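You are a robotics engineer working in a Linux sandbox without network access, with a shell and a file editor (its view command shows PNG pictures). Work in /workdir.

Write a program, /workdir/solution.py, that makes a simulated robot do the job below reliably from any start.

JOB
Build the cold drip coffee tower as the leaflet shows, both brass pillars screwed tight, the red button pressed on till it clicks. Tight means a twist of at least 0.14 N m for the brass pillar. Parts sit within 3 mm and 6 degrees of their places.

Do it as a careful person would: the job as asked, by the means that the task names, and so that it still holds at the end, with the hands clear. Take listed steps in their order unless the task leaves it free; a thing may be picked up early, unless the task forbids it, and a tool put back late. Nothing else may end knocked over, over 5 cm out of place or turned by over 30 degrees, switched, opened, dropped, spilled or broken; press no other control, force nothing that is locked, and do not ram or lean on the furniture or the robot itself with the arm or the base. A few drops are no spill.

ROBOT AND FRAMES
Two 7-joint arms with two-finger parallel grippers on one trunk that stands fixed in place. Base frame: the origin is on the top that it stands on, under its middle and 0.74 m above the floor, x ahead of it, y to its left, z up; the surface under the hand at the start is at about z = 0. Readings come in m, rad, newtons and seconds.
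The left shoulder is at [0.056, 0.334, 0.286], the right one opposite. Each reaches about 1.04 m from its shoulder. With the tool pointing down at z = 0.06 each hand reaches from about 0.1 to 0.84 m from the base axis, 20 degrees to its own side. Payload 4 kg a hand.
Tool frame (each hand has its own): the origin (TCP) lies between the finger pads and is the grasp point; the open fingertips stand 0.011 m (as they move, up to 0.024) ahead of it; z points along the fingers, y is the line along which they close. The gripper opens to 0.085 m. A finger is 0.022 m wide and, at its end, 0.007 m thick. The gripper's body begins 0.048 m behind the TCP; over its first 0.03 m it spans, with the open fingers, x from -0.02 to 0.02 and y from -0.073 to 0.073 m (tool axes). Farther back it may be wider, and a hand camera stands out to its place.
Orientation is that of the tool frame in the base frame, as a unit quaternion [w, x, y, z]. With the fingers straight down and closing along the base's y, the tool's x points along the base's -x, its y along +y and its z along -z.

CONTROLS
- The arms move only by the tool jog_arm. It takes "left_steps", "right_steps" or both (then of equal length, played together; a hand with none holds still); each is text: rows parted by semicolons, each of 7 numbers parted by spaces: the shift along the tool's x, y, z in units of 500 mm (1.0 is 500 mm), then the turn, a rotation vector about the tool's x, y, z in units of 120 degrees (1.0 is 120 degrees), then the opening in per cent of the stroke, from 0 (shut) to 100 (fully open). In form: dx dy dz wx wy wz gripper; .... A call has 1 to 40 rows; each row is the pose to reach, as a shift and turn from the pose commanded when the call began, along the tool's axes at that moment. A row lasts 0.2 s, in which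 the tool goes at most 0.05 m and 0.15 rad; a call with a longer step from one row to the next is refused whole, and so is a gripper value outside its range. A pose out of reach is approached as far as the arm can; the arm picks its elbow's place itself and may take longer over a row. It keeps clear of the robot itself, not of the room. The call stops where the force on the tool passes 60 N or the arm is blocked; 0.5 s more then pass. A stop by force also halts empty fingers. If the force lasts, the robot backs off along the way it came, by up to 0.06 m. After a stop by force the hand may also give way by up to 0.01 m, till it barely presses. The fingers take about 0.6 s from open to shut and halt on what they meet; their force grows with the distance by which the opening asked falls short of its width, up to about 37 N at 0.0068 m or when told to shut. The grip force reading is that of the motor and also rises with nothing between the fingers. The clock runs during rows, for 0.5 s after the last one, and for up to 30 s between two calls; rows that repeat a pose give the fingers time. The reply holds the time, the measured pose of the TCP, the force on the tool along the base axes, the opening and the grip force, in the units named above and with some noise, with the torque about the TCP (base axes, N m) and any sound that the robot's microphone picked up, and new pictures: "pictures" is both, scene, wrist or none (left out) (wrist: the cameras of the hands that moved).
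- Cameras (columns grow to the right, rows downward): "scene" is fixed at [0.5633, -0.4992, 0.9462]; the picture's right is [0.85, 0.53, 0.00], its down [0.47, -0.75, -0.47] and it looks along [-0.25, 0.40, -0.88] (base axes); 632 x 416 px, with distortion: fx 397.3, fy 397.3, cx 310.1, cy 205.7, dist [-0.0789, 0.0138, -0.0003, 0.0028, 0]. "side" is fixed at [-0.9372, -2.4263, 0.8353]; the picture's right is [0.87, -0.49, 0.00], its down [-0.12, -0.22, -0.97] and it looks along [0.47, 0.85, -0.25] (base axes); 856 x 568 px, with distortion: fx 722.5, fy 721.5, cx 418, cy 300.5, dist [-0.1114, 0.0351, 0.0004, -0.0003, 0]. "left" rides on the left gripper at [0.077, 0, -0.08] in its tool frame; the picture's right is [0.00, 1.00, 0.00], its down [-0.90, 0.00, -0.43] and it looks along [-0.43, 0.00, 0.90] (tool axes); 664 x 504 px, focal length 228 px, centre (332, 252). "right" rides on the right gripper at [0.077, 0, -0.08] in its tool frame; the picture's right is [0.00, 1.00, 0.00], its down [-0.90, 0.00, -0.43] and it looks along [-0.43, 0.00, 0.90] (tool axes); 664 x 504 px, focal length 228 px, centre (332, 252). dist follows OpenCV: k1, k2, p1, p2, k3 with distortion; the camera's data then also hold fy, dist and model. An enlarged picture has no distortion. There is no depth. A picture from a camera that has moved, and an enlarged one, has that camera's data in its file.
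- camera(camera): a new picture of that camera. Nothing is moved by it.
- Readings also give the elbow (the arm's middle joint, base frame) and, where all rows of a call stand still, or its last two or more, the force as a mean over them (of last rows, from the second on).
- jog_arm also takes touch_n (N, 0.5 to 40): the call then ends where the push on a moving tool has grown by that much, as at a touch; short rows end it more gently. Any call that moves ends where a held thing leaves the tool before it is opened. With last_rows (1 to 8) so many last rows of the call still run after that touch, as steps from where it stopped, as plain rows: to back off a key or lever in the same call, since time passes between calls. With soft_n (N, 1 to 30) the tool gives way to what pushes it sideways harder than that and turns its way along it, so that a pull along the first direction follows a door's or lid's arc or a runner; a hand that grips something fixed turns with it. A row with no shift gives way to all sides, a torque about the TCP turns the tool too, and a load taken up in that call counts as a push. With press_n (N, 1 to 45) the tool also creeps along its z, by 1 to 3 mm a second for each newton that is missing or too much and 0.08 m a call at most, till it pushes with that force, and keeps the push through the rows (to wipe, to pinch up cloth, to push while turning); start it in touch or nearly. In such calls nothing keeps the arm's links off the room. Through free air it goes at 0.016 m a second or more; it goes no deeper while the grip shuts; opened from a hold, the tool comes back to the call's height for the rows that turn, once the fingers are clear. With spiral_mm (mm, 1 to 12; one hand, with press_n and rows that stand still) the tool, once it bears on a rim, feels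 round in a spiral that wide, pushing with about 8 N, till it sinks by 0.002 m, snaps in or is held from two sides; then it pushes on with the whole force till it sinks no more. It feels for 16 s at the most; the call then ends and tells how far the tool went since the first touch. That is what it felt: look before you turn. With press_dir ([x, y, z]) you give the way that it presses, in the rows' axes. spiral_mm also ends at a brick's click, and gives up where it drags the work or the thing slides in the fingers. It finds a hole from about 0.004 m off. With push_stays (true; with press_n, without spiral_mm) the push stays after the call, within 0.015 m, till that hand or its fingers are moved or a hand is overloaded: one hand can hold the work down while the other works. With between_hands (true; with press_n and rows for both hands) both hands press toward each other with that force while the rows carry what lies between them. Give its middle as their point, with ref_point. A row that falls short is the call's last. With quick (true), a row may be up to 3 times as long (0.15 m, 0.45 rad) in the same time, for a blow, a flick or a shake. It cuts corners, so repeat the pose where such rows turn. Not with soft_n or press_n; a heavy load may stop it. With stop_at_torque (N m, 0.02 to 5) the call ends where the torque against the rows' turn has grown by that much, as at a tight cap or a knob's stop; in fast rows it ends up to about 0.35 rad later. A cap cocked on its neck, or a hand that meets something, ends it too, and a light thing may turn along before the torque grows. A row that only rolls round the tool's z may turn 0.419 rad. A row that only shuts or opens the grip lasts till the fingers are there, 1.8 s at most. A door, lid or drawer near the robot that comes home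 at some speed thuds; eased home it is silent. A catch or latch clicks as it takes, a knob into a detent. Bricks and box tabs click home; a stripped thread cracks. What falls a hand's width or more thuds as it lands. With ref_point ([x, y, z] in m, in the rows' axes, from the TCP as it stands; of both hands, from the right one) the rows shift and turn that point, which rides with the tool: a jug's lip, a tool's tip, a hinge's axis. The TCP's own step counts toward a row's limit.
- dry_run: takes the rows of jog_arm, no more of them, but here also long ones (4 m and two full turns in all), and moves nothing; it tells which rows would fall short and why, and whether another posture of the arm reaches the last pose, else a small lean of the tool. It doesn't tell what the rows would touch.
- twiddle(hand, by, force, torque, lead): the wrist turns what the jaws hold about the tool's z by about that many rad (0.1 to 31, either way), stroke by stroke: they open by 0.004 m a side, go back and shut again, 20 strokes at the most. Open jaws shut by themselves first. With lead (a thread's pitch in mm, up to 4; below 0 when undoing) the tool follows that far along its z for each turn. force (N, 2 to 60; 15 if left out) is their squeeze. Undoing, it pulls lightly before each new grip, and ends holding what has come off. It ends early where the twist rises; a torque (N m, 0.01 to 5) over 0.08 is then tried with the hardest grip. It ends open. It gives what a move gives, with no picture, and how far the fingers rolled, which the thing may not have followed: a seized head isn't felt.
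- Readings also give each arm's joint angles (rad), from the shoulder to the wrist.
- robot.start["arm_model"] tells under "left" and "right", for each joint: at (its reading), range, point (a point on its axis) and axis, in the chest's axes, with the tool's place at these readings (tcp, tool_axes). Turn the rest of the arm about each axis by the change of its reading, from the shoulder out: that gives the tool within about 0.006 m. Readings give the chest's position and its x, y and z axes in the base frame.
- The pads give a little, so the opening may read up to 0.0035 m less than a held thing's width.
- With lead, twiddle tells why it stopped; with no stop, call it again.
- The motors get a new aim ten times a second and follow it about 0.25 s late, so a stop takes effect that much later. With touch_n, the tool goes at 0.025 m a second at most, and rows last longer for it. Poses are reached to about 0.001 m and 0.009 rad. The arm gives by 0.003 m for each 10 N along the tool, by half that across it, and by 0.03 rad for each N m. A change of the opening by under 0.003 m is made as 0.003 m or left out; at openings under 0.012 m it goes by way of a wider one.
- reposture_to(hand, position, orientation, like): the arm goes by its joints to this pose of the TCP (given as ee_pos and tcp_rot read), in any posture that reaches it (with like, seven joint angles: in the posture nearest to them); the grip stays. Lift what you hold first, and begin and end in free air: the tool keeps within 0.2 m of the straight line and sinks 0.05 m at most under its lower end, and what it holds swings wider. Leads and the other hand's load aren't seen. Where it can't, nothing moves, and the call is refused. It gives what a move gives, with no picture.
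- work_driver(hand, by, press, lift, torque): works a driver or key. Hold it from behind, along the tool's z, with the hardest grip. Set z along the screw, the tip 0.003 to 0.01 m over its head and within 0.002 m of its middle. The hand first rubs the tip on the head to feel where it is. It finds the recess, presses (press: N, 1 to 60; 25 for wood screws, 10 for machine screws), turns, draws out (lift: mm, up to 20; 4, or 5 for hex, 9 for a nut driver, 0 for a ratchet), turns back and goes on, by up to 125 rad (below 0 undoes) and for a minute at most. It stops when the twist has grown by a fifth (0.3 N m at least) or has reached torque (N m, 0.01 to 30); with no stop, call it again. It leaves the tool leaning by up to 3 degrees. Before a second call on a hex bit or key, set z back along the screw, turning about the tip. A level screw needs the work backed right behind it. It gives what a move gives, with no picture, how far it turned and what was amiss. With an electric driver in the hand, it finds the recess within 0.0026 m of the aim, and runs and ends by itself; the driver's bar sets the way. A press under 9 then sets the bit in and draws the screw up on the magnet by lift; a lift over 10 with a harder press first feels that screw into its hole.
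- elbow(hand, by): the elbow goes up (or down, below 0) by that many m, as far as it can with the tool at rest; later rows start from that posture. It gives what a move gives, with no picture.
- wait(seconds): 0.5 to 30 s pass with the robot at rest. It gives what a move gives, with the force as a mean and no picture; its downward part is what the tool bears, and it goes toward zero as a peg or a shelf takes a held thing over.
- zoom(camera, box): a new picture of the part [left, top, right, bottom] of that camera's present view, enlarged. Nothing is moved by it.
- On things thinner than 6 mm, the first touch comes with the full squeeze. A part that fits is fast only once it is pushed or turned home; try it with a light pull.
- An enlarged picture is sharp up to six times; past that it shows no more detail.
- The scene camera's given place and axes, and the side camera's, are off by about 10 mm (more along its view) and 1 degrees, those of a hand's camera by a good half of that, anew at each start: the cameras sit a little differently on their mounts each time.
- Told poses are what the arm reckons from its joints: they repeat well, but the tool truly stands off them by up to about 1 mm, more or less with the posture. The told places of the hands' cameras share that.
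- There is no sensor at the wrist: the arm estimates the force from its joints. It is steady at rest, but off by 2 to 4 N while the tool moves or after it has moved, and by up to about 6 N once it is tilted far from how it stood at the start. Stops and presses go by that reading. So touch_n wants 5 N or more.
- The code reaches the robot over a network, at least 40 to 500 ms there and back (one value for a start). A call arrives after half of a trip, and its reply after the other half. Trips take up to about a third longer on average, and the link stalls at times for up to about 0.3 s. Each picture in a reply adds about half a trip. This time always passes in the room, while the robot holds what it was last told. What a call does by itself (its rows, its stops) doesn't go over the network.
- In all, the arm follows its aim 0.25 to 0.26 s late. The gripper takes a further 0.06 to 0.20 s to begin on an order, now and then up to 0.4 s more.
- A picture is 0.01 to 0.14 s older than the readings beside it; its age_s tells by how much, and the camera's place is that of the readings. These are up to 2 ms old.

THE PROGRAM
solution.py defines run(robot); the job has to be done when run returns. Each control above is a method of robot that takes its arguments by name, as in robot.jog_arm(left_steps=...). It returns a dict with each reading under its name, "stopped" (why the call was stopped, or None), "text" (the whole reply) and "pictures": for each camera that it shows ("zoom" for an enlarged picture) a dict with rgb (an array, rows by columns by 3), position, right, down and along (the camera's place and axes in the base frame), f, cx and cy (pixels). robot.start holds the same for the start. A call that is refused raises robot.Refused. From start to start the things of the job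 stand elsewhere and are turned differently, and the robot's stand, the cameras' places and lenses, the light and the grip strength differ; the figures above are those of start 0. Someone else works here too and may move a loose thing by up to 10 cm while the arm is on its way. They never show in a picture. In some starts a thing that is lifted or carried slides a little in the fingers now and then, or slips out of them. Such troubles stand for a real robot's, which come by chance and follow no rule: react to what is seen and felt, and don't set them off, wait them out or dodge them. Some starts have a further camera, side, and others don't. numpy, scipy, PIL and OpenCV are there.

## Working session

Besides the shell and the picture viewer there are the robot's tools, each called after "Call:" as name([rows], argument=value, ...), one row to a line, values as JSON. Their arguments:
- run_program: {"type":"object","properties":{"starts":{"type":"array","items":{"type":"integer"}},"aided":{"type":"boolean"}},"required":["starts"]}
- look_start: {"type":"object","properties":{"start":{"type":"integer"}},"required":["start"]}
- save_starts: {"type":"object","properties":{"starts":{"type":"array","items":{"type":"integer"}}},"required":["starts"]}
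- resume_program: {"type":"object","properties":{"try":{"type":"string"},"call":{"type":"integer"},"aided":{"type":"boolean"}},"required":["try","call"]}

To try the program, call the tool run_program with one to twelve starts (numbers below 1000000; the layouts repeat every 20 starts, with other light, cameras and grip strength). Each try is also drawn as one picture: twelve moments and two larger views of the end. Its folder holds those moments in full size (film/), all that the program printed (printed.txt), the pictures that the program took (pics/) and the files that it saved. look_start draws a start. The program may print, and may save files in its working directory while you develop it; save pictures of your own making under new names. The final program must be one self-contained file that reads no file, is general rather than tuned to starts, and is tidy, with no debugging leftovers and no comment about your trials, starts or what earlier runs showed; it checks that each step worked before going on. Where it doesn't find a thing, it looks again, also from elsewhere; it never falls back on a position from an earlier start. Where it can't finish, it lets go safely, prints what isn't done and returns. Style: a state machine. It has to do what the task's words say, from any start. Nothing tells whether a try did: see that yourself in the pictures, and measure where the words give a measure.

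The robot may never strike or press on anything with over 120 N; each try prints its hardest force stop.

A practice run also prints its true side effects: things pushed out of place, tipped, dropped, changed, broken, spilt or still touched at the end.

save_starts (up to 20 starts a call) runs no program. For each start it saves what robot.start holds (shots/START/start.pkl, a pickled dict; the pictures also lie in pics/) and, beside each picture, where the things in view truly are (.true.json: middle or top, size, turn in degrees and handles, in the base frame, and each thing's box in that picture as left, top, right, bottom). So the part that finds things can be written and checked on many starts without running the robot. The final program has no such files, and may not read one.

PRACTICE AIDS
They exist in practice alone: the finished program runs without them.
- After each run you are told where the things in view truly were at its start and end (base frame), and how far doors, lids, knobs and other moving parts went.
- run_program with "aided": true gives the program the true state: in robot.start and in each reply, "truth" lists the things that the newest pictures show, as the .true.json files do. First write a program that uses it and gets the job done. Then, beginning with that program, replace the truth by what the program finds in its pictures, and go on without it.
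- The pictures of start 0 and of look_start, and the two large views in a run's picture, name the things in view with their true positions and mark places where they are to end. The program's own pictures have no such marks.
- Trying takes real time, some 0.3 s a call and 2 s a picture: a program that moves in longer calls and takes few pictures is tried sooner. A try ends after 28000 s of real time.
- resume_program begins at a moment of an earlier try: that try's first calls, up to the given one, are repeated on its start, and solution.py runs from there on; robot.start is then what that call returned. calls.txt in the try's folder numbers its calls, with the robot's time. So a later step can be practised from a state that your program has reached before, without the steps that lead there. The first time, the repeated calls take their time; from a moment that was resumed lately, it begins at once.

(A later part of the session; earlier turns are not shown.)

```bash
cd /workdir; cat src/l_lookout.py; sed -n 1,112p src/j_scene.py
```

```text
# ------------------------------------------------------------------- looking

SURVEY_POSES = {"right": ((0.40, -0.08, -20), (0.47, -0.33, -45), (0.27, -0.42, -110), (0.20, -0.13, -70)),
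                "left": ((0.38, 0.14, 15), (0.47, 0.33, 45), (0.19, 0.18, 70))}
SURVEY_CHANGES = (0, 0, 0), (0.05, 0.06, 35), (-0.03, -0.05, -30)
PARKING = (0.45, 0.36), (0.36, 0.42), (0.45, 0.22), (0.17, 0.62)
MOVED_AT_MOST = 0.13
ALL_ROUND = 0, 45, -45, 90, -90, 135, -135, 180


def camera_at(place, yaw, lean):
    """The pose of the tool that has its camera at a place."""
    axes = tool_axes(yaw, lean)
    return Pose(place - axes @ HAND_CAMERA.p, axes)


class Lookout:
    """Takes the pictures, and keeps the scene true to them."""

    def __init__(self, arms, scene):
        self.arms, self.scene = arms, scene
        self.changes = itertools.cycle(SURVEY_CHANGES)

    # ................................................... placing the cameras

    def bring(self, arm, goal, gap=TRAVEL_GAP):
        """Brings an empty hand to a pose, if there is a free way."""
        room = self.scene.room(arm)
        if norm(goal.p - arm.aim.p) > 0.04 or norm(goal.R - arm.aim.R).sum() > 0.3:
            found = room.gap(goal, FULL_OPENING) > gap and room.reaches(goal) and room.route([(goal, FULL_OPENING, ())])
            if not found:
                return False
            arm.travel(found[1], FULL_OPENING)
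        room.raise_elbow()
        return True

    def park(self, arm, spot=None):
        """Puts an idle hand high up on its own side, if need be as far as can be from a spot."""
        places = [x * EX + y * arm.outward + 0.42 * UP for x, y in PARKING]
        if spot is not None:
            places.sort(key=lambda place: -norm((np.linspace(arm.chain.shoulder, place, 6)[2:] - spot)[:, :2]).min())
        return any(self.bring(arm, camera_at(place, arm.outward[1] * yaw, 0)) for place in places for yaw in (0.8, -0.8))

    def watch(self, arm, spot):
        """Puts an idle hand aside, where its camera sees a spot of the tower."""
        posts = self.scene.tower["base"].pose.yaw
        bearings = arm.outward[1] * np.radians([90, 75, 105, 60])
        return any(self.bring(arm, camera_at(spot * [1, 1, 0] + 0.33 * heading(bearing) + UP * max(0.23, spot[2] + 0.1),
                                             bearing + np.pi, np.radians(22)), 0.025)
                   for bearing in sorted(bearings, key=lambda bearing: abs(np.sin(bearing - posts)) < 0.35))

    def overview(self):
        """Views of the whole table from above, each time from other places."""
        views, change = [], np.array(next(self.changes))
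        for arm in self.arms:
            if self.scene.things():
                self.park(arm.other)
            for x, y, yaw in SURVEY_POSES[arm.side] + change * [1, arm.outward[1], arm.outward[1]]:
                place = np.array([x, y, 0.4])
                if self.bring(arm, camera_at(place, np.radians(yaw), np.radians(-8)), 0):
                    views += [arm.look(), arm.look(place * [1, 1, 0], 0.2)]
        return views

    def look_closer(self, thing):
        """An enlarged view of a thing from above, by a free hand."""
        for arm in self.free_arms(thing.middle):
            seen = (arm.pose * HAND_CAMERA).local(thing.middle)
            in_view = seen[2] < 0.3 and abs(seen[0]) < 0.6 * seen[2] and -0.9 * seen[2] < seen[1] < 0.1 * seen[2]
            if in_view or self.hover(arm, thing.middle, ALL_ROUND):
                return [arm.look(thing.middle, thing.shape.size + 0.015)]
        return []

    def look_round(self, spot):
        """Views of the table round a spot, from two places above it."""
        for arm in self.free_arms(spot):
            views = [arm.look(*zoom) for turns in (ALL_ROUND, (135, -135, 90, -90)) if self.hover(arm, spot, turns)
                     for zoom in ((), (spot, 0.12))]
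            if views:
                return views
        return [arm.look() for arm in self.arms]

    def free_arms(self, spot):
        return sorted((arm for arm in self.arms if not arm.load), key=lambda arm: norm(arm.chain.shoulder - spot))

    def hover(self, arm, spot, turns):
        """Puts an empty hand's camera over a spot, after the first of the turns (degrees) that leaves it room."""
        yaw = Pose(R=arm.pose.R @ POINTING_DOWN).yaw
        return any(self.bring(arm, camera_at(spot + UP * height - 0.05 * heading(way), way, 0))
                   for height in (0.26, 0.34) for way in yaw + np.radians(turns))

    # ............................................................ loose parts

    def survey(self):
        """Finds what stands on the table and isn't known yet. Returns the kinds that are still missing."""
        scene, views, missing = self.scene, self.overview(), list(SEARCH_ORDER)
        if not scene.things():
            scene.low, scene.high = table_bounds(views)
        for thing in scene.things():
            missing.remove(thing.kind)
        for kind in tuple(missing):
            thing = self.seek(kind, views, scene.low, scene.high, scene.things())
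            if thing:
                scene.add(thing)
                missing.remove(kind)
        return missing

    def seek(self, kind, views, low, high, others, fallen=False, level=None, enough=0.3):
        """Finds a thing between two corners of the table; where the views leave doubt, it looks closer."""
        for _ in range(3):
            thing, sure = Search(kind, views, others, fallen, level).best(low, high)
            if sure >= (0.6 if fallen else SURE):
                return thing
            if sure < FAINT or kind in ("leaflet", "mat"):
                return None
            closer = self.look_closer(thing)
            if closer:
                thing, sure = Search(kind, closer + views * fallen, others, fallen, level).near(thing)
            if sure >= enough and (closer or not fallen):
                return thing
            others = [*others, thing]
        return None

    def recheck(self, arm, part):
        """Looks whether a part and its neighbours are in their places. Tells whether one of them has moved."""
        scene, whole, changed = self.scene, arm.look(), False
        seen, sure = self.refind(part, [arm.look(part.middle, part.shape.size + 0.015)])
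        missing = [part] if sure < LIKELY else []
        if not missing:
            changed = norm(seen.middle - part.middle) > 0.008 or angle_between(seen.pose.axis, part.pose.axis) > 0.1
            scene.relocate(part, seen.pose)
        missing += [thing for thing in (*scene.loose, scene.platform) if thing is not part
                    and norm(thing.middle - part.middle) < 0.22 and is_gone(thing, whole, scene.things(thing))]
        for thing in missing:
            if thing is scene.platform:
                changed |= self.track_tower(arm)
                continue
            seen = self.seek(thing.kind, [whole], *scene.around(thing.middle, MOVED_AT_MOST), scene.things(thing),
                             fallen=thing is part)
            if seen:
                changed |= thing is part or norm(seen.middle - thing.middle) > 0.008
                scene.relocate(thing, seen.pose)
            elif thing is part:
                scene.loose.remove(part)
                scene.lost_at = part.middle
                raise Trouble("it is no longer where it was")
        return changed

    def refit(self, part, views):
        """A loose part, fitted at its known place, and its evidence."""
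        others = self.scene.things(part)
        leeway = leeway_of([0.002, 0.002, 0.0007], 0.02 * (part.pose.tilt > 0.01), 0.02 * (not part.shape.round))
        seen = fit(part, views, leeway, others)
        return seen, evidence(seen, views, others)

    def refind(self, part, views):
        """The same, at that place or near it, either end up; unless it shows plainly, it may also have fallen over."""
        def rated(seen, sure, favour=0.0):
            return (seen, sure), rating(seen, sure, views, others) + favour

        others, level = self.scene.things(part), self.scene.off_support(part) and part.bottom
        found = [rated(*self.refit(part, views), 0.03)]
        for fallen in (False, True):
            if not fallen or likeliest(found)[1] < PLAIN:
                found.append(rated(*Search(part.kind, views, others, fallen, level).near(part)))
        seen = likeliest(found)[0][0]
        if part.shape.round and part.kind != "rod":
            seen = seen.at(seen.pose.turned(seen.pose.R[:, 0] * np.pi, seen.middle))
            seen = fit(seen, views, leeway_of([0.002, 0.002, 0.0007]), others)
            found.append(rated(seen, evidence(seen, views, others), -0.03))
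        return likeliest(found)[0]

    def measure_part(self, arm, part):
        """Measures a loose part from just before the fingers. Tells whether it is there."""
        seen, sure = self.refit(part, [arm.look(part.middle, part.shape.size + 0.005)])
        if sure >= LIKELY:
            part.pose = seen.pose
        return sure >= LIKELY

    def find_anew(self, kind, former, enough):
        """Looks for a lost part: in its former place, round the place where it was lost, on the tower's boards,
        then all over the table, until it shows with enough evidence."""
        scene, place = self.scene, self.scene.lost_at
        if place is not None:
            views = self.look_round(place * [1, 1, 0])
            thing, sure = self.refit(former, nearest_views(views, former, 2))
            if sure > 0.2:
                return thing
            areas = [(*scene.around(place, 0.2), None)]
            areas += [(*scene.around(board.middle, 0.08), board.pose.p[2] + 2 * board.shape.bodies[0].half[2])
                      for board in scene.boards if norm((board.middle - place)[:2]) < 0.15]
            for low, high, level in areas:
                thing = self.seek(kind, views, low, high, scene.things(), fallen=True, level=level, enough=enough)
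                if thing:
                    return thing
        views = self.overview()
        if kind == "rod" and not any(thing.kind == "socket" for thing in scene.fixed):
            kind = "stand"
        return self.seek(kind, views, scene.low, scene.high, scene.things(), fallen=True, enough=enough)

    # .............................................................. the tower

    def refit_tower(self, arm, *new_parts):
        """The tower's top board, fitted near its known place, and its evidence."""
        platform = self.scene.platform
        views, others = [arm.look(platform.middle, 0.1)], [*self.scene.things(platform), *new_parts]
        seen = fit(platform, views, leeway_of([0.003, 0.003, 0.001], 0, 0.04), others)
        return seen, evidence(seen, views, others)

    def search_tower(self):
        """The tower's top board, wherever it is round its known place, and its evidence."""
        scene, platform = self.scene, self.scene.platform
        search = Search(platform.kind, [arm.look() for arm in self.arms], [*scene.fixed, *scene.loose],
                        level=platform.pose.p[2])
        return search.best(*scene.around(platform.middle, MOVED_AT_MOST))

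    def track_tower(self, arm):
        """Brings the tower's known place up to date, if it can by this hand's measure. Tells whether it has moved much."""
        scene, before = self.scene, self.scene.platform.points
        seen, sure = self.refit_tower(arm)
        if sure < SURE:
            second = self.refit_tower(arm.other)
            seen, sure = second if second[1] > SURE else likeliest([(seen, sure), self.search_tower()])
            if sure < FAINT:
                raise Trouble("the tower is not to be seen")
            scene.move_tower(seen.pose)
            seen, sure = self.refit_tower(arm)
        if sure >= FAINT:
            scene.move_tower(seen.pose)
        return norm(scene.platform.points - before).max() > 0.01

    def measure_mate(self, arm, mate):
        """Where the mate's spot is, from close by."""
        thing = self.scene.tower[mate.step]
        point, radius = mate.focus
        views, spread = [arm.look(thing.pose.apply(point), radius + 0.005)], 0.003 if thing.kind == "rod" else 0.001
        seen = fit(thing, views, leeway_of([spread, spread, 0.0007]), self.scene.things(thing), mate.focus)
        return seen.pose.apply(point)

    def side_view(self, arm, thing):
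        """The other hand's view of a thing over the tower, shifted to agree with this hand's measure of the tower."""
        platform = self.scene.platform
        view = arm.other.look((thing.middle + platform.middle) / 2, norm(thing.middle - platform.middle) / 2 + 0.06)
        seen = fit(platform, [view.masked([thing.points])], leeway_of(0.002), self.scene.things(platform))
        return view.shifted(platform.pose.p - seen.pose.p)

    def measure_load(self, arm, from_side=False):
        """Sees whether the part has slid in the fingers; with the other hand's view, also just how it sits there."""
        held = arm.held
        views = [arm.look(held.middle - 0.008 * UP, held.shape.size + 0.016, load=False)]
        views += [self.side_view(arm, held)] if from_side else []
        seen = fit_load(held, views, self.scene.things(), arm.slid)
        arm.load, arm.slid = held.at(arm.pose.inverse() * seen.pose), arm.slid + (held.middle - seen.middle)[2]

    def inspect(self, arm, part, widely):
        """The part as both hands see it at its place on the tower, or widely round that, and how surely."""
        views, others = [arm.look(part.middle, part.shape.size + 0.012), self.side_view(arm, part)], self.scene.things()
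        spin = 0.02 * (not part.shape.round)
        found = [fit(part, views, leeway_of([0.0015, 0.0015, 0.003], 0.04, spin), others)]
        found += [fit(part.at(part.pose.lifted(up)), views, leeway_of(0.004, 0.12, 3 * spin), others)
                  for up in (0.003, 0.01, 0.02) if widely]
        return likeliest((seen, evidence(seen, views, others)) for seen in found)


def fit_load(held, views, others, slid):
    """A held part as the views show it, the holding hand's first. It is known to have slid so far already."""
    grip, closing = GRIPS[held.kind], unit(views[0].tool.R[:, 1] * [1, 1, 0])
    axes = np.column_stack([np.cross(closing, UP), closing, UP])
    lever = held.middle - held.pose.apply(UP * (slid + (grip.tips + 4) * MM))
    guesses = [(0, 0.7, 2.2), (0, 2, 2.2), (-0.007, 2, 2.2)] if views[1:] else [(0, 0.4, 0.6)]
    if held.kind != "rod":
        guesses += [(slide - slid, 0.7, 2.2) for slide in np.arange(0.004, grip.span, 0.007)]
    elif slide := slide_of_cap(held, views[0], closing, np.arange(-0.003, grip.span, 0.0002) - slid):
        guesses = [(slide, 0.7, 2.2)]
    found = []
    for slide, aside, down in guesses:
        leeway = leeway_of(np.array([aside, 0.4, down]) * MM, [0.006, 0.06 if slide or slid > 0.003 else 0.02],
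                           0.005 * (not held.shape.round), axes, lever)
        seen = fit(held.at(held.pose.lifted(-slide)), views, leeway, others)
        found.append((seen if slide or views[1:] else held, evidence(seen, views, others) - 0.06 * bool(found)))
    return likeliest(found)[0]


def slide_of_cap(rod, view, closing, slides):
    """Which of the slides, if any, the rod has made: only the little disc on its top tells that."""
    angles = 2 * np.pi * spread(24, 1)
    rim = rod.pose.apply(swept(rod.shape.bodies[0].outline[-2], angles))
    normals = image_normals(view, rim, swept((1, 0), angles + np.pi / 2) @ rod.pose.R.T)[1]
    plain = np.max([edge_response(view.edge_tensor(1), view.project(rim + aside - UP * slides[:, None, None]), normals)
                    .mean(axis=1) for aside in np.linspace(-closing, closing, 13) * 1.2 * MM], axis=0)
    return slides[np.argmax(plain)] * (plain.max() > max(0.3, 0.07 + plain[np.abs(slides) < 0.004].max(initial=0)))


def is_gone(thing, view, others):
    """Whether the view shows the thing's place plainly, without the thing."""
    skin = thing.skin(view.camera.p)
    if len(skin) == 0 or in_sight(view, skin, others).mean() < 0.8:
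        return False
    return evidence(fit(thing, [view], leeway_of([0.002, 0.002, 0.001]), others), [view], others) < FAINT


# ----------------------------------------------------------------- the table

PLAIN, SURE, LIKELY, FAINT = 0.56, 0.4, 0.25, 0.15
SEARCH_ORDER = ("leaflet mat mat base deck deck coaster tank collar chamber spreader seat pillar pillar filter "
                "finial finial button lid stand carafe ring").split()


class Scene:
    """What is known of the table: the things that stay, the loose parts and the tower as far as it is built."""

    def __init__(self):
        self.fixed, self.loose, self.tower, self.lost_at = [], [], {}, None
        self.low, self.high = np.array([-0.06, -0.6]), np.array([0.66, 0.62])

    def things(self, *without):
        return [thing for thing in (*self.fixed, *self.loose, *self.tower.values()) if thing not in without]

    def room(self, arm, *without, alone=False):
        """The room that an arm has; alone, the other arm is thought away."""
        return Room(arm, self.things(*without), self.high + 0.01, alone)

    def off_support(self, thing):
        """Whether a thing rests on something other than what its kind usually has under it."""
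        return abs(support_height(self.fixed, thing.middle[None], thing.kind)[0] - thing.bottom) > 3.5 * MM

    def rest(self, thing):
        """Puts a thing that was measured a little off the table, a mat or its bars onto them.

        So too one that was measured farther off, if it stands with nothing else near to rest on.
        """
        part, tilt = thing.kind in GRIPS, thing.pose.tilt
        alone = part and thing.kind not in ON_BARS and tilt < 0.15 and self.clearance(thing, thing.middle[None])[0] > 0
        if tilt < 0.04 or alone:
            thing.pose = upright(thing.pose.p, thing.pose.yaw)
        for kind in (thing.kind, "any") * part:
            off = support_height(self.fixed, thing.middle[None], kind)[0] - thing.bottom
            if abs(off) < 3.5 * MM or alone:
                thing.pose = thing.pose.lifted(off)

    def clearance(self, part, places, height=0.0):
        """How far the part, at each of the places and seen from above, keeps from all that rises over a height.

        On a mat's edge it has no room at all.
        """
        things = [thing for thing in self.things(part) if thing.top > height]
        solid = [thing.points[:, :2] for thing in things if thing.kind != "mat"]
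        room = cKDTree(np.concatenate([ROBOT_FEET, *solid])).query(places[:, :2])[0] - part.shape.size
        for mat in (thing for thing in things if thing.kind == "mat"):
            room[np.abs(mat.shape.outside(mat.pose.local(places))) < part.shape.size + 0.006] = 0
        return room

    def add(self, thing):
        self.rest(thing)
        for socket in [other for other in self.fixed if other.kind == "socket"]:
            if thing.kind == "rod" and thing.pose.tilt < 0.3 and norm(thing.pose.p - socket.pose.p) < 0.025:
                self.fixed.remove(socket)
                thing = Thing("stand", socket.pose)
        if thing.kind == "base":
            self.tower["base"] = thing
        else:
            (self.loose if thing.kind in GRIPS else self.fixed).append(thing)

    def parts(self, kind):
        """The loose parts of a kind; the stand is the rod in its socket."""
        return [thing for thing in self.loose if kind == ("rod" if thing.kind == "stand" else thing.kind)]

    def take(self, thing):
        """Takes a part off the table and returns it."""
        self.loose.remove(thing)
        if thing.kind != "stand":
            return thing
        self.fixed.append(Thing("socket", thing.pose))
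        return Thing("rod", thing.pose)

    def relocate(self, thing, pose):
        """Notes a loose thing's new pose."""
        thing.pose = thing.nearest_pose(pose)
        self.rest(thing)

    def around(self, place, radius):
        """The corners of the piece of table round a place."""
        return np.maximum(place[:2] - radius, self.low), np.minimum(place[:2] + radius, self.high)

    @property
    def boards(self):
        return [thing for thing in self.tower.values() if not thing.shape.round]

    @property
    def platform(self):
        return self.boards[-1]

    @property
    def top(self):
        return max(thing.top for thing in self.tower.values())

    def move_tower(self, pose):
        """Takes the whole tower along with its top board, which was seen at a new pose."""
        change = self.platform.nearest_pose(pose) * self.platform.pose.inverse()
        for part in self.tower.values():
            part.pose = change * part.pose

    def spots(self, step):
        """Where the step's mates are."""
        return [self.tower[mate.step].pose.apply(mate.focus[0]) for mate in step.mates]

    def seated(self, step, spots):
        """The pose in which the step's part ends."""
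        place, yaw = np.mean(spots, axis=0) - UP * step.depth * MM, np.arctan2(*(spots[-1] - spots[0])[1::-1])
        return upright(place + step.centring * (self.platform.middle - place) * [1, 1, 0], yaw)
```

```bash
cd /workdir; cat dev/grid.py; for s in 141 142 143 144 145 146 147 148 149 150; do ls runs/033_start$s/pics/*.png | sort -V | tail -2 | tr '\n' ' '; echo; done; tail -12 runs/033_start148/calls.txt | cut -c1-200; cat src/c_sparts.py | head -120
```

```text
import cv2,numpy as np,sys
# usage: grid.py out cols width files...   (cells keep the first file's aspect)
out=sys.argv[1]; cols=int(sys.argv[2]); w=int(sys.argv[3]); a=[]; h=None
for f in sys.argv[4:]:
    im=cv2.imread(f); h=h or int(w*im.shape[0]/im.shape[1]); k=min(w/im.shape[1],h/im.shape[0])
    im=cv2.resize(im,(int(im.shape[1]*k),int(im.shape[0]*k)),interpolation=cv2.INTER_AREA); c=np.zeros((h,w,3),np.uint8); c[:im.shape[0],:im.shape[1]]=im
    cv2.putText(c,'/'.join(f.split('/')[-3:]).replace('runs/','').replace('pics/','')[:-4],(3,14),0,.45,(0,255,255),1); a.append(c)
while len(a)%cols: a.append(a[0]*0)
cv2.imwrite(out,np.vstack([np.hstack(a[i:i+cols]) for i in range(0,len(a),cols)]))
runs/033_start141/pics/549_zoom.png runs/033_start141/pics/550_zoom.png 
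runs/033_start142/pics/568_zoom.png runs/033_start142/pics/569_zoom.png 
runs/033_start143/pics/540_zoom.png runs/033_start143/pics/541_zoom.png 
runs/033_start144/pics/541_zoom.png runs/033_start144/pics/542_zoom.png 
runs/033_start145/pics/554_zoom.png runs/033_start145/pics/555_zoom.png 
runs/033_start146/pics/574_zoom.png runs/033_start146/pics/575_zoom.png 
runs/033_start147/pics/532_zoom.png runs/033_start147/pics/533_zoom.png 
runs/033_start148/pics/562_zoom.png runs/033_start148/pics/563_zoom.png 
runs/033_start149/pics/556_zoom.png runs/033_start149/pics/557_zoom.png 
runs/033_start150/pics/558_zoom.png runs/033_start150/pics/559_zoom.png 
513 948.5 s jog_arm
514 949.4 s jog_arm
515 951.2 s jog_arm
516 952.8 s jog_arm
517 953.9 s jog_arm
518 954.9 s jog_arm
519 956.2 s jog_arm
520 956.3 s zoom
521 956.6 s zoom
522 963.8 s jog_arm
523 969.1 s jog_arm
524 970.8 s elbow


SPAN = 58
SHAPES = {
    "leaflet": Shape(Slab(297, 420, 1)),
    "mat": Shape(Slab(230, 290, 8)),
    "socket": Shape(Lathe(0, 0, 11.5, 0, 11.5, 24, 3, 24, 3, 1, 0, 1)),
    "stand": Shape(Lathe(0, 0, 11.5, 0, 11.5, 24, 2.65, 24, 2.65, 83.3, 1.45, 85, 0, 85)),
    "ring": Shape(Lathe(0, 0, 14.1, 0, 14.1, 12, 5.4, 12, 5.4, 1, 0, 1)),
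    "base": Shape(Slab(156.8, 88, 18), Lathe(35, 18, 33.5, 18, 33.5, 20.3, 30.4, 20.3, 30.4, 18, 29, 18),
                  *[Lathe(10, 18, 8.9, 18, 8.9, 99.5, 8.3, 100, 4, 100, 4, 119.2, 3, 121, 0, 121, at=x)
                    for x in (-SPAN, SPAN)]),
    "coaster": Shape(Lathe(0, 0, 28.2, 0, 29, 0.8, 29, 9, 26, 9, 25.5, 6.2, 0, 6.2)),
    "carafe": Shape(Lathe(0, 0, 23.6, 0, 24.6, 1, 24.6, 4.5, 28, 10, 28, 36.4, 21.5, 49, 21.5, 56, 19, 56, 19, 50,
                          25.5, 37, 25.5, 9, 22.7, 4, 0, 4), clear=True),
    "collar": Shape(Lathe(12, 0, 16.5, 0, 17.9, 1.4, 17.9, 6, 23, 6, 23, 14, 6.9, 14, 6.9, 0, 12, 0)),
    "deck": Shape(Slab(152, 60, 8, [(0, 21.2), (-SPAN, 4.5), (SPAN, 4.5)])),
    "pillar": Shape(Lathe(0, 18, 4.35, 18, 4.35, 0, 9, 0, 9, 65.8, 8, 66.8, 4, 66.8, 4, 86, 3.1, 87, 0, 87)),
    "chamber": Shape(Lathe(0, 0, 18.8, 0, 20.5, 2, 20.5, 14, 26, 14, 26, 18, 21, 18, 21, 52, 18.5, 52, 18.5, 4,
                           0, 4), clear=True),
    "filter": Shape(Lathe(0, 0, 16, 0, 17, 1, 17, 4, 2.45, 4, 2.45, 32, 5, 32, 6, 33, 6, 43, 4.8, 44, 0, 44)),
    "spreader": Shape(Lathe(0, 5, 13.5, 5, 13.5, 0, 16.3, 0, 17.8, 1.5, 17.8, 6, 23, 6, 23, 13, 22, 14, 0, 14)),
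    "finial": Shape(Lathe(0, 14, 4.35, 14, 4.35, 0, 8.5, 0, 9, 0.5, 9, 13.6, 8, 19, 3, 23, 0, 23)),
    "seat": Shape(Lathe(0, 0, 3, 0, 5, 2, 5, 12, 19.5, 12, 20.7, 13.3, 20.7, 22.2, 27, 22.2, 27, 26.2, 10, 26.2,
                        10, 39, 8.8, 40, 4.2, 40, 3.2, 38.5, 3.2, 20, 0, 20)),
    "rod": Shape(Lathe(0, 0, 1.45, 0, 2.65, 1.4, 2.65, 83.3, 1.45, 85, 0, 85)),
    "tank": Shape(Lathe(20, 0, 27, 0, 29, 2, 29, 46, 26.9, 46, 26.9, 4, 10.8, 4, 10.8, 0, 20, 0), clear=True),
    "lid": Shape(Lathe(12, 6, 22, 6, 22, 0, 24.8, 0, 25.9, 1.4, 25.9, 7, 29, 7, 29, 10.4, 9.8, 10.4, 9.8, 20.4,
                       4.4, 20.4, 3.4, 19.4, 3.4, 7, 4.4, 6, 12, 6)),
    "button": Shape(Lathe(0, 8.6, 2.9, 8.6, 2.9, 0.6, 3.5, 0, 8, 0, 8, 8.7, 7, 10, 8, 11.2, 8, 14, 6, 16, 0, 16)),
}

# Each kind's colour (lightness, red against green, green against blue) in the shade and in the sheen,
# and how far it may stray from the line between them.
GREY = (0.065, 0.02)
BLACK = (4.15, *GREY), (4.5, *GREY), (0.22, 0.05, 0.04)
WALNUT = (4.4, 0.232, 0.125), (4.95, 0.185, 0.06), (0.18, 0.045, 0.025)
WOOD = (4.7, 0.215, 0.16), (5.0, 0.215, 0.155), (0.3, 0.04, 0.035)
COLOURS = {
    "leaflet": ((5.3, 0.08, 0.04), (5.5, 0.08, 0.04), (0.2, 0.04, 0.04)),
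    "mat": ((4.9, *GREY), (5.1, *GREY), (0.25, 0.04, 0.03)),
    "socket": ((4.65, *GREY), (5.0, *GREY), (0.25, 0.04, 0.03)),
    "stand": ((4.65, *GREY), (5.0, *GREY), (0.25, 0.04, 0.03)),
    "ring": ((4.75, *GREY), (5.1, *GREY), (0.25, 0.04, 0.03)),
    "base": ((4.35, *GREY), (4.7, *GREY), (0.2, 0.04, 0.035)),
    "coaster": ((4.9, 0.275, 0.22), (5.2, 0.265, 0.21), (0.25, 0.04, 0.03)),
    "carafe": ((4.85, 0.07, 0.06), (5.15, 0.07, 0.06), (0.25, 0.07, 0.05)),
    "collar": ((4.65, 0.68, 0.175), (5.0, 0.68, 0.175), (0.3, 0.14, 0.07)),
    "deck": WALNUT,
    "pillar": ((4.45, 0.2, 0.28), (4.85, 0.25, 0.42), (0.4, 0.07, 0.09)),
    "chamber": ((4.45, 0.37, 0.25), (4.75, 0.37, 0.25), (0.25, 0.1, 0.08)),
    "filter": ((4.9, *GREY), (5.4, *GREY), (0.35, 0.05, 0.04)),
    "spreader": ((5.45, 0.078, 0.035), (5.6, 0.078, 0.035), (0.2, 0.05, 0.04)),
    "finial": BLACK,
    "seat": BLACK,
    "rod": ((4.6, 0.085, 0.045), (5.2, 0.07, 0.03), (0.3, 0.06, 0.05)),
    "tank": ((4.5, -0.1, -0.045), (4.85, -0.1, -0.045), (0.3, 0.1, 0.06)),
    "lid": WALNUT,
    "button": ((4.4, 0.64, 0.04), (4.75, 0.6, 0.04), (0.35, 0.2, 0.07)),
}
```

```bash
cd /workdir; python3 dev/grid.py /tmp/g.png 5 320 $(for s in 141 142 143 144 145 146 147 148 149 150; do ls runs/033_start$s/pics/*.png | sort -V | tail -1; done); for s in 131 132 133 134 135 136 137 138 139 140; do echo == $s; grep -E "measure_mate (deck|seat|tank|rod)|RESULT (upper|seat|rod|tank|lid|button)|inspect (deck|seat|tank|lid|rod)" runs/032_start$s/log.txt | tail -19 | awk '{print $2,$3,$4,$5,$6,$7,$8}' | cut -c1-70 | head -0; done; grep -E "fit#|RESULT|^(align|insert|verify)" runs/032_start131/log.txt | sed -n '/align upper deck/,$p' | cut -c1-170 | head -70
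```

```text
== 131
== 132
== 133
== 134
== 135
== 136
== 137
== 138
== 139
== 140
align upper deck left #289 t701.2 real1632 cpu91 mb298
  fit#291 refit_tower deck[281.8  88.6  99.9] lean[0. 0.] yaw 7.0 d[-0.8 -0.2 -0.1] tool-d[-0.8  0.1  0.1] ev[0.25]
  fit#292 refit_tower deck[282.7  89.8 100.3] lean[0. 0.] yaw 7.1 d[0.1 1.  0.3] tool-d[ 0.2 -1.  -0.3] ev[0.46]
  fit#293 refit_tower deck[281.9  88.5 100.1] lean[0. 0.] yaw 7.0 d[-0.8 -1.3 -0.2] tool-d[-0.9  1.2  0.2] ev[0.26]
  fit#294 measure_mate pillar[224.8  81.6 107.9] lean[0. 0.] d[ 0.5 -0.3 -0.2] tool-d[0.4 0.3 0.2] ev[0.35]
  fit#295 measure_mate pillar[339.5  96.1 108.1] lean[0. 0.] d[ 0.2 -0.2 -0. ] tool-d[0.2 0.2 0. ] ev[0.77]
  fit#299 side_view deck[282.7  88.9 100.7] lean[0. 0.] yaw 7.0 d[0.8 0.4 0.7] tool-d[ 0.8 -0.3 -0.7] ev[0.49]
insert upper deck left #299 t707.4 real1657 cpu92 mb298
  RESULT upper deck off [ 0.2 -0.3 -0.2]
verify upper deck left #303 t715.8 real1674 cpu92 mb298
  fit#306 side_view deck[282.6  88.9 100.8] lean[0. 0.] yaw 7.0 d[0.8 0.4 0.7] tool-d[ 0.8 -0.3 -0.7] ev[0.46]
  fit#306 inspect deck[282.5  88.6 174.1] lean[ 0.1 -0.1] yaw 7.1 d[ 0.4 -0.2 -0.7] tool-d[0.3 0.2 0.7] ev[0.75, 0.59]
  fit#313 refind finial[242.  311.3  -0. ] lean[0. 0.] d[ 0.6  0.2 -0. ] tool-d[ 0.6 -0.2  0. ] ev[0.85]
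  fit#313 refind finial[244.2 311.   22.8] lean[ 0. -0.] d[ 2.2 -0.3 -0.1] tool-d[2.2 0.2 0.1] ev[0.53]
  fit#315 measure_part finial[242.4 311.2  -0.1] lean[0. 0.] d[ 0.4 -0.1 -0.1] tool-d[0.4 0.1 0.1] ev[0.76]
align first finial right #322 t761.6 real1753 cpu95 mb298
  fit#324 refit_tower deck[283.   88.8 174.5] lean[0. 0.] yaw 7.0 d[ 0.5  0.2 -0.4] tool-d[ 0.5 -0.   0.4] ev[0.73]
  fit#325 measure_mate pillar[225.1  81.9 107.8] lean[0. 0.] d[ 0.3 -0.3 -0. ] tool-d[0.2 0.4 0. ] ev[0.76]
  fit#330 side_view deck[282.8  89.  173.5] lean[0. 0.] yaw 7.0 d[-0.2  0.2 -1. ] tool-d[-0.2 -0.3  1. ] ev[0.64]
insert first finial right #330 t767.1 real1773 cpu96 mb298
  RESULT first finial off [ 0.2  0.3 -0.2]
verify first finial right #334 t774.9 real1789 cpu96 mb298
  fit#337 side_view deck[282.8  89.  173.5] lean[0. 0.] yaw 7.0 d[-0.2  0.2 -1. ] tool-d[-0.1 -0.2  1. ] ev[0.68]
  fit#337 inspect finial[225.1  82.4 182.3] lean[-0. -0.] d[ 0.   0.4 -0.3] tool-d[ 0.2 -0.4  0.3] ev[0.79, 0.71]
  fit#342 refind finial[394.4 249.8   8. ] lean[0. 0.] d[-0.3 -0.3 -0. ] tool-d[-0.4  0.   0. ] ev[0.85]
  fit#342 refind finial[396.2 251.4  30.9] lean[ 0. -0.] d[ 1.8  1.5 -0.1] tool-d[ 2.4 -0.   0.1] ev[0.57]
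  fit#344 measure_part finial[394.5 250.    8. ] lean[0. 0.] d[ 0.2  0.2 -0. ] tool-d[ 0.3 -0.1  0. ] ev[0.88]
align second finial left #350 t801.0 real1836 cpu98 mb298
  fit#352 refit_tower deck[282.4  88.6 174.2] lean[0. 0.] yaw 7.1 d[-0.6 -0.2 -0.3] tool-d[-0.7  0.   0.3] ev[0.71]
  fit#353 measure_mate pillar[339.2  96.3 107.5] lean[0. 0.] d[-0.   0.3 -0. ] tool-d[ 0.1 -0.3  0. ] ev[0.66]
  fit#357 side_view deck[282.6  88.5 175.1] lean[0. 0.] yaw 7.1 d[ 0.2 -0.   0.9] tool-d[ 0.2  0.1 -0.9] ev[0.51]
insert second finial left #357 t806.2 real1853 cpu99 mb298
  RESULT second finial off [ 0.5 -0.3 -0.8]
verify second finial left #361 t814.0 real1869 cpu99 mb298
  fit#364 side_view deck[282.6  88.5 175. ] lean[0. 0.] yaw 7.1 d[ 0.2 -0.   0.9] tool-d[ 0.2  0.1 -0.9] ev[0.53]
  fit#364 inspect finial[339.3  96.3 181.5] lean[0.5 0.1] d[ 0.1 -0.  -0.8] tool-d[0.1 0.1 0.8] ev[0.9, 0.62]
  fit#368 refind seat[389.9 -96.6   8. ] lean[0. 0.] d[-0.2  0.5  0. ] tool-d[-0.5 -0.3 -0. ] ev[0.78]
  fit#368 refind seat[388.7 -94.6  48.1] lean[ 0. -0.] d[-1.1  2.   0.1] tool-d[-2.1 -0.8 -0.1] ev[0.18]
  fit#370 measure_part seat[390.3 -96.6   8. ] lean[0. 0.] d[ 0.4 -0.  -0. ] tool-d[ 0.3 -0.2  0. ] ev[0.76]
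align seat right #376 t838.1 real1917 cpu101 mb298
  fit#378 refit_tower deck[282.9  88.8 174.1] lean[0. 0.] yaw 7.0 d[ 0.5  0.3 -0.1] tool-d[ 0.6 -0.1  0.1] ev[0.67]
  fit#379 measure_mate deck[282.9  88.9 174. ] lean[0. 0.] yaw 7.0 d[ 0.  0. -0.] tool-d[ 0. -0.  0.] ev[0.77]
  fit#383 side_view deck[282.8  88.8 173.9] lean[0. 0.] yaw 7.0 d[-0.  -0.  -0.2] tool-d[-0.  -0.   0.2] ev[0.68]
insert seat right #383 t843.4 real1936 cpu102 mb298
  RESULT seat off [0.2 0.8 0.2]
verify seat right #387 t852.2 real1952 cpu102 mb298
  fit#390 side_view deck[282.9  88.9 173.8] lean[0. 0.] yaw 7.0 d[-0.   0.  -0.2] tool-d[-0.  -0.   0.2] ev[0.58]
  fit#390 inspect seat[283.   89.5 159.7] lean[0.2 0.2] d[ 0.1  0.7 -0.2] tool-d[ 0.3 -0.6  0.2] ev[0.78, 0.48]
  fit#393 refind stand[ 415.3 -336.8    8. ] lean[0. 0.] d[0.1 0.7 0. ] tool-d[-0.1 -0.7 -0. ] ev[0.56]
  fit#393 refind stand[ 412.2 -335.6   93.2] lean[ 0. -0.] d[-3.1  1.3  0.2] tool-d[-3.4 -0.1 -0.2] ev[0.1]
  fit#395 measure_part stand[ 415.  -336.6    8.1] lean[0. 0.] d[-0.3  0.3  0.1] tool-d[-0.4 -0.2 -0.1] ev[0.58]
align rod right #401 t874.3 real1996 cpu104 mb298
  fit#403 refit_tower deck[282.9  88.9 174. ] lean[0. 0.] yaw 7.0 d[-0.  0. -0.] tool-d[ 0. -0.  0.] ev[0.55]
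  fit#404 measure_mate seat[283.1  89.5 159.8] lean[0. 0.] d[ 0.1 -0.1  0. ] tool-d[-0.1  0.1 -0. ] ev[0.74]
  fit#408 side_view deck[282.9  88.8 173.8] lean[0. 0.] yaw 7.0 d[ 0.  -0.1 -0.2] tool-d[-0.1  0.   0.2] ev[0.62]
insert rod right #408 t879.8 real2016 cpu105 mb298
  RESULT rod off [0.6 0.4 0.8]
verify rod right #412 t889.4 real2035 cpu105 mb298
  fit#415 side_view deck[282.9  88.9 173.8] lean[0. 0.] yaw 7.0 d[-0.   0.  -0.2] tool-d[ 0.  -0.   0.2] ev[0.63]
  fit#415 inspect rod[283.2  90.  172.7] lean[ 0.2 -1.2] d[0.1 0.5 1.4] tool-d[ 0.6  0.  -1.4] ev[0.54, 0.5]
  fit#418 refind tank[ 558.3 -377.6   -0.1] lean[0. 0.] d[-0.4  0.9 -0.1] tool-d[ 0.1 -1.   0.1] ev[0.74]
  fit#418 refind tank[ 557.7 -377.9   46.1] lean[ 0. -0.] d[-0.6 -0.3  0.1] tool-d[-0.7 -0.  -0.1] ev[0.52]
  fit#420 measure_part tank[ 558.4 -377.6   -0.1] lean[0. 0.] d[ 0.1 -0.  -0.1] tool-d[0.1 0.1 0.1] ev[0.75]
align tank right #426 t912.5 real2083 cpu107 mb298
  fit#428 refit_tower deck[283.1  89.  174. ] lean[0. 0.] yaw 7.0 d[0.3 0.1 0. ] tool-d[-0.1  0.3 -0. ] ev[0.53]
  fit#429 measure_mate seat[283.7  90.1 159.8] lean[0. 0.] d[0.4 0.4 0. ] tool-d[ 0.   0.6 -0. ] ev[0.69]
  fit#433 side_view deck[282.9  89.  173.8] lean[0. 0.] yaw 7.0 d[-0.3 -0.  -0.2] tool-d[ 0.2 -0.2  0.2] ev[0.59]
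insert tank right #433 t919.6 real2107 cpu108 mb298
  RESULT tank off [-0.3  0.5  0.1]
verify tank right #437 t927.8 real2126 cpu108 mb298
```

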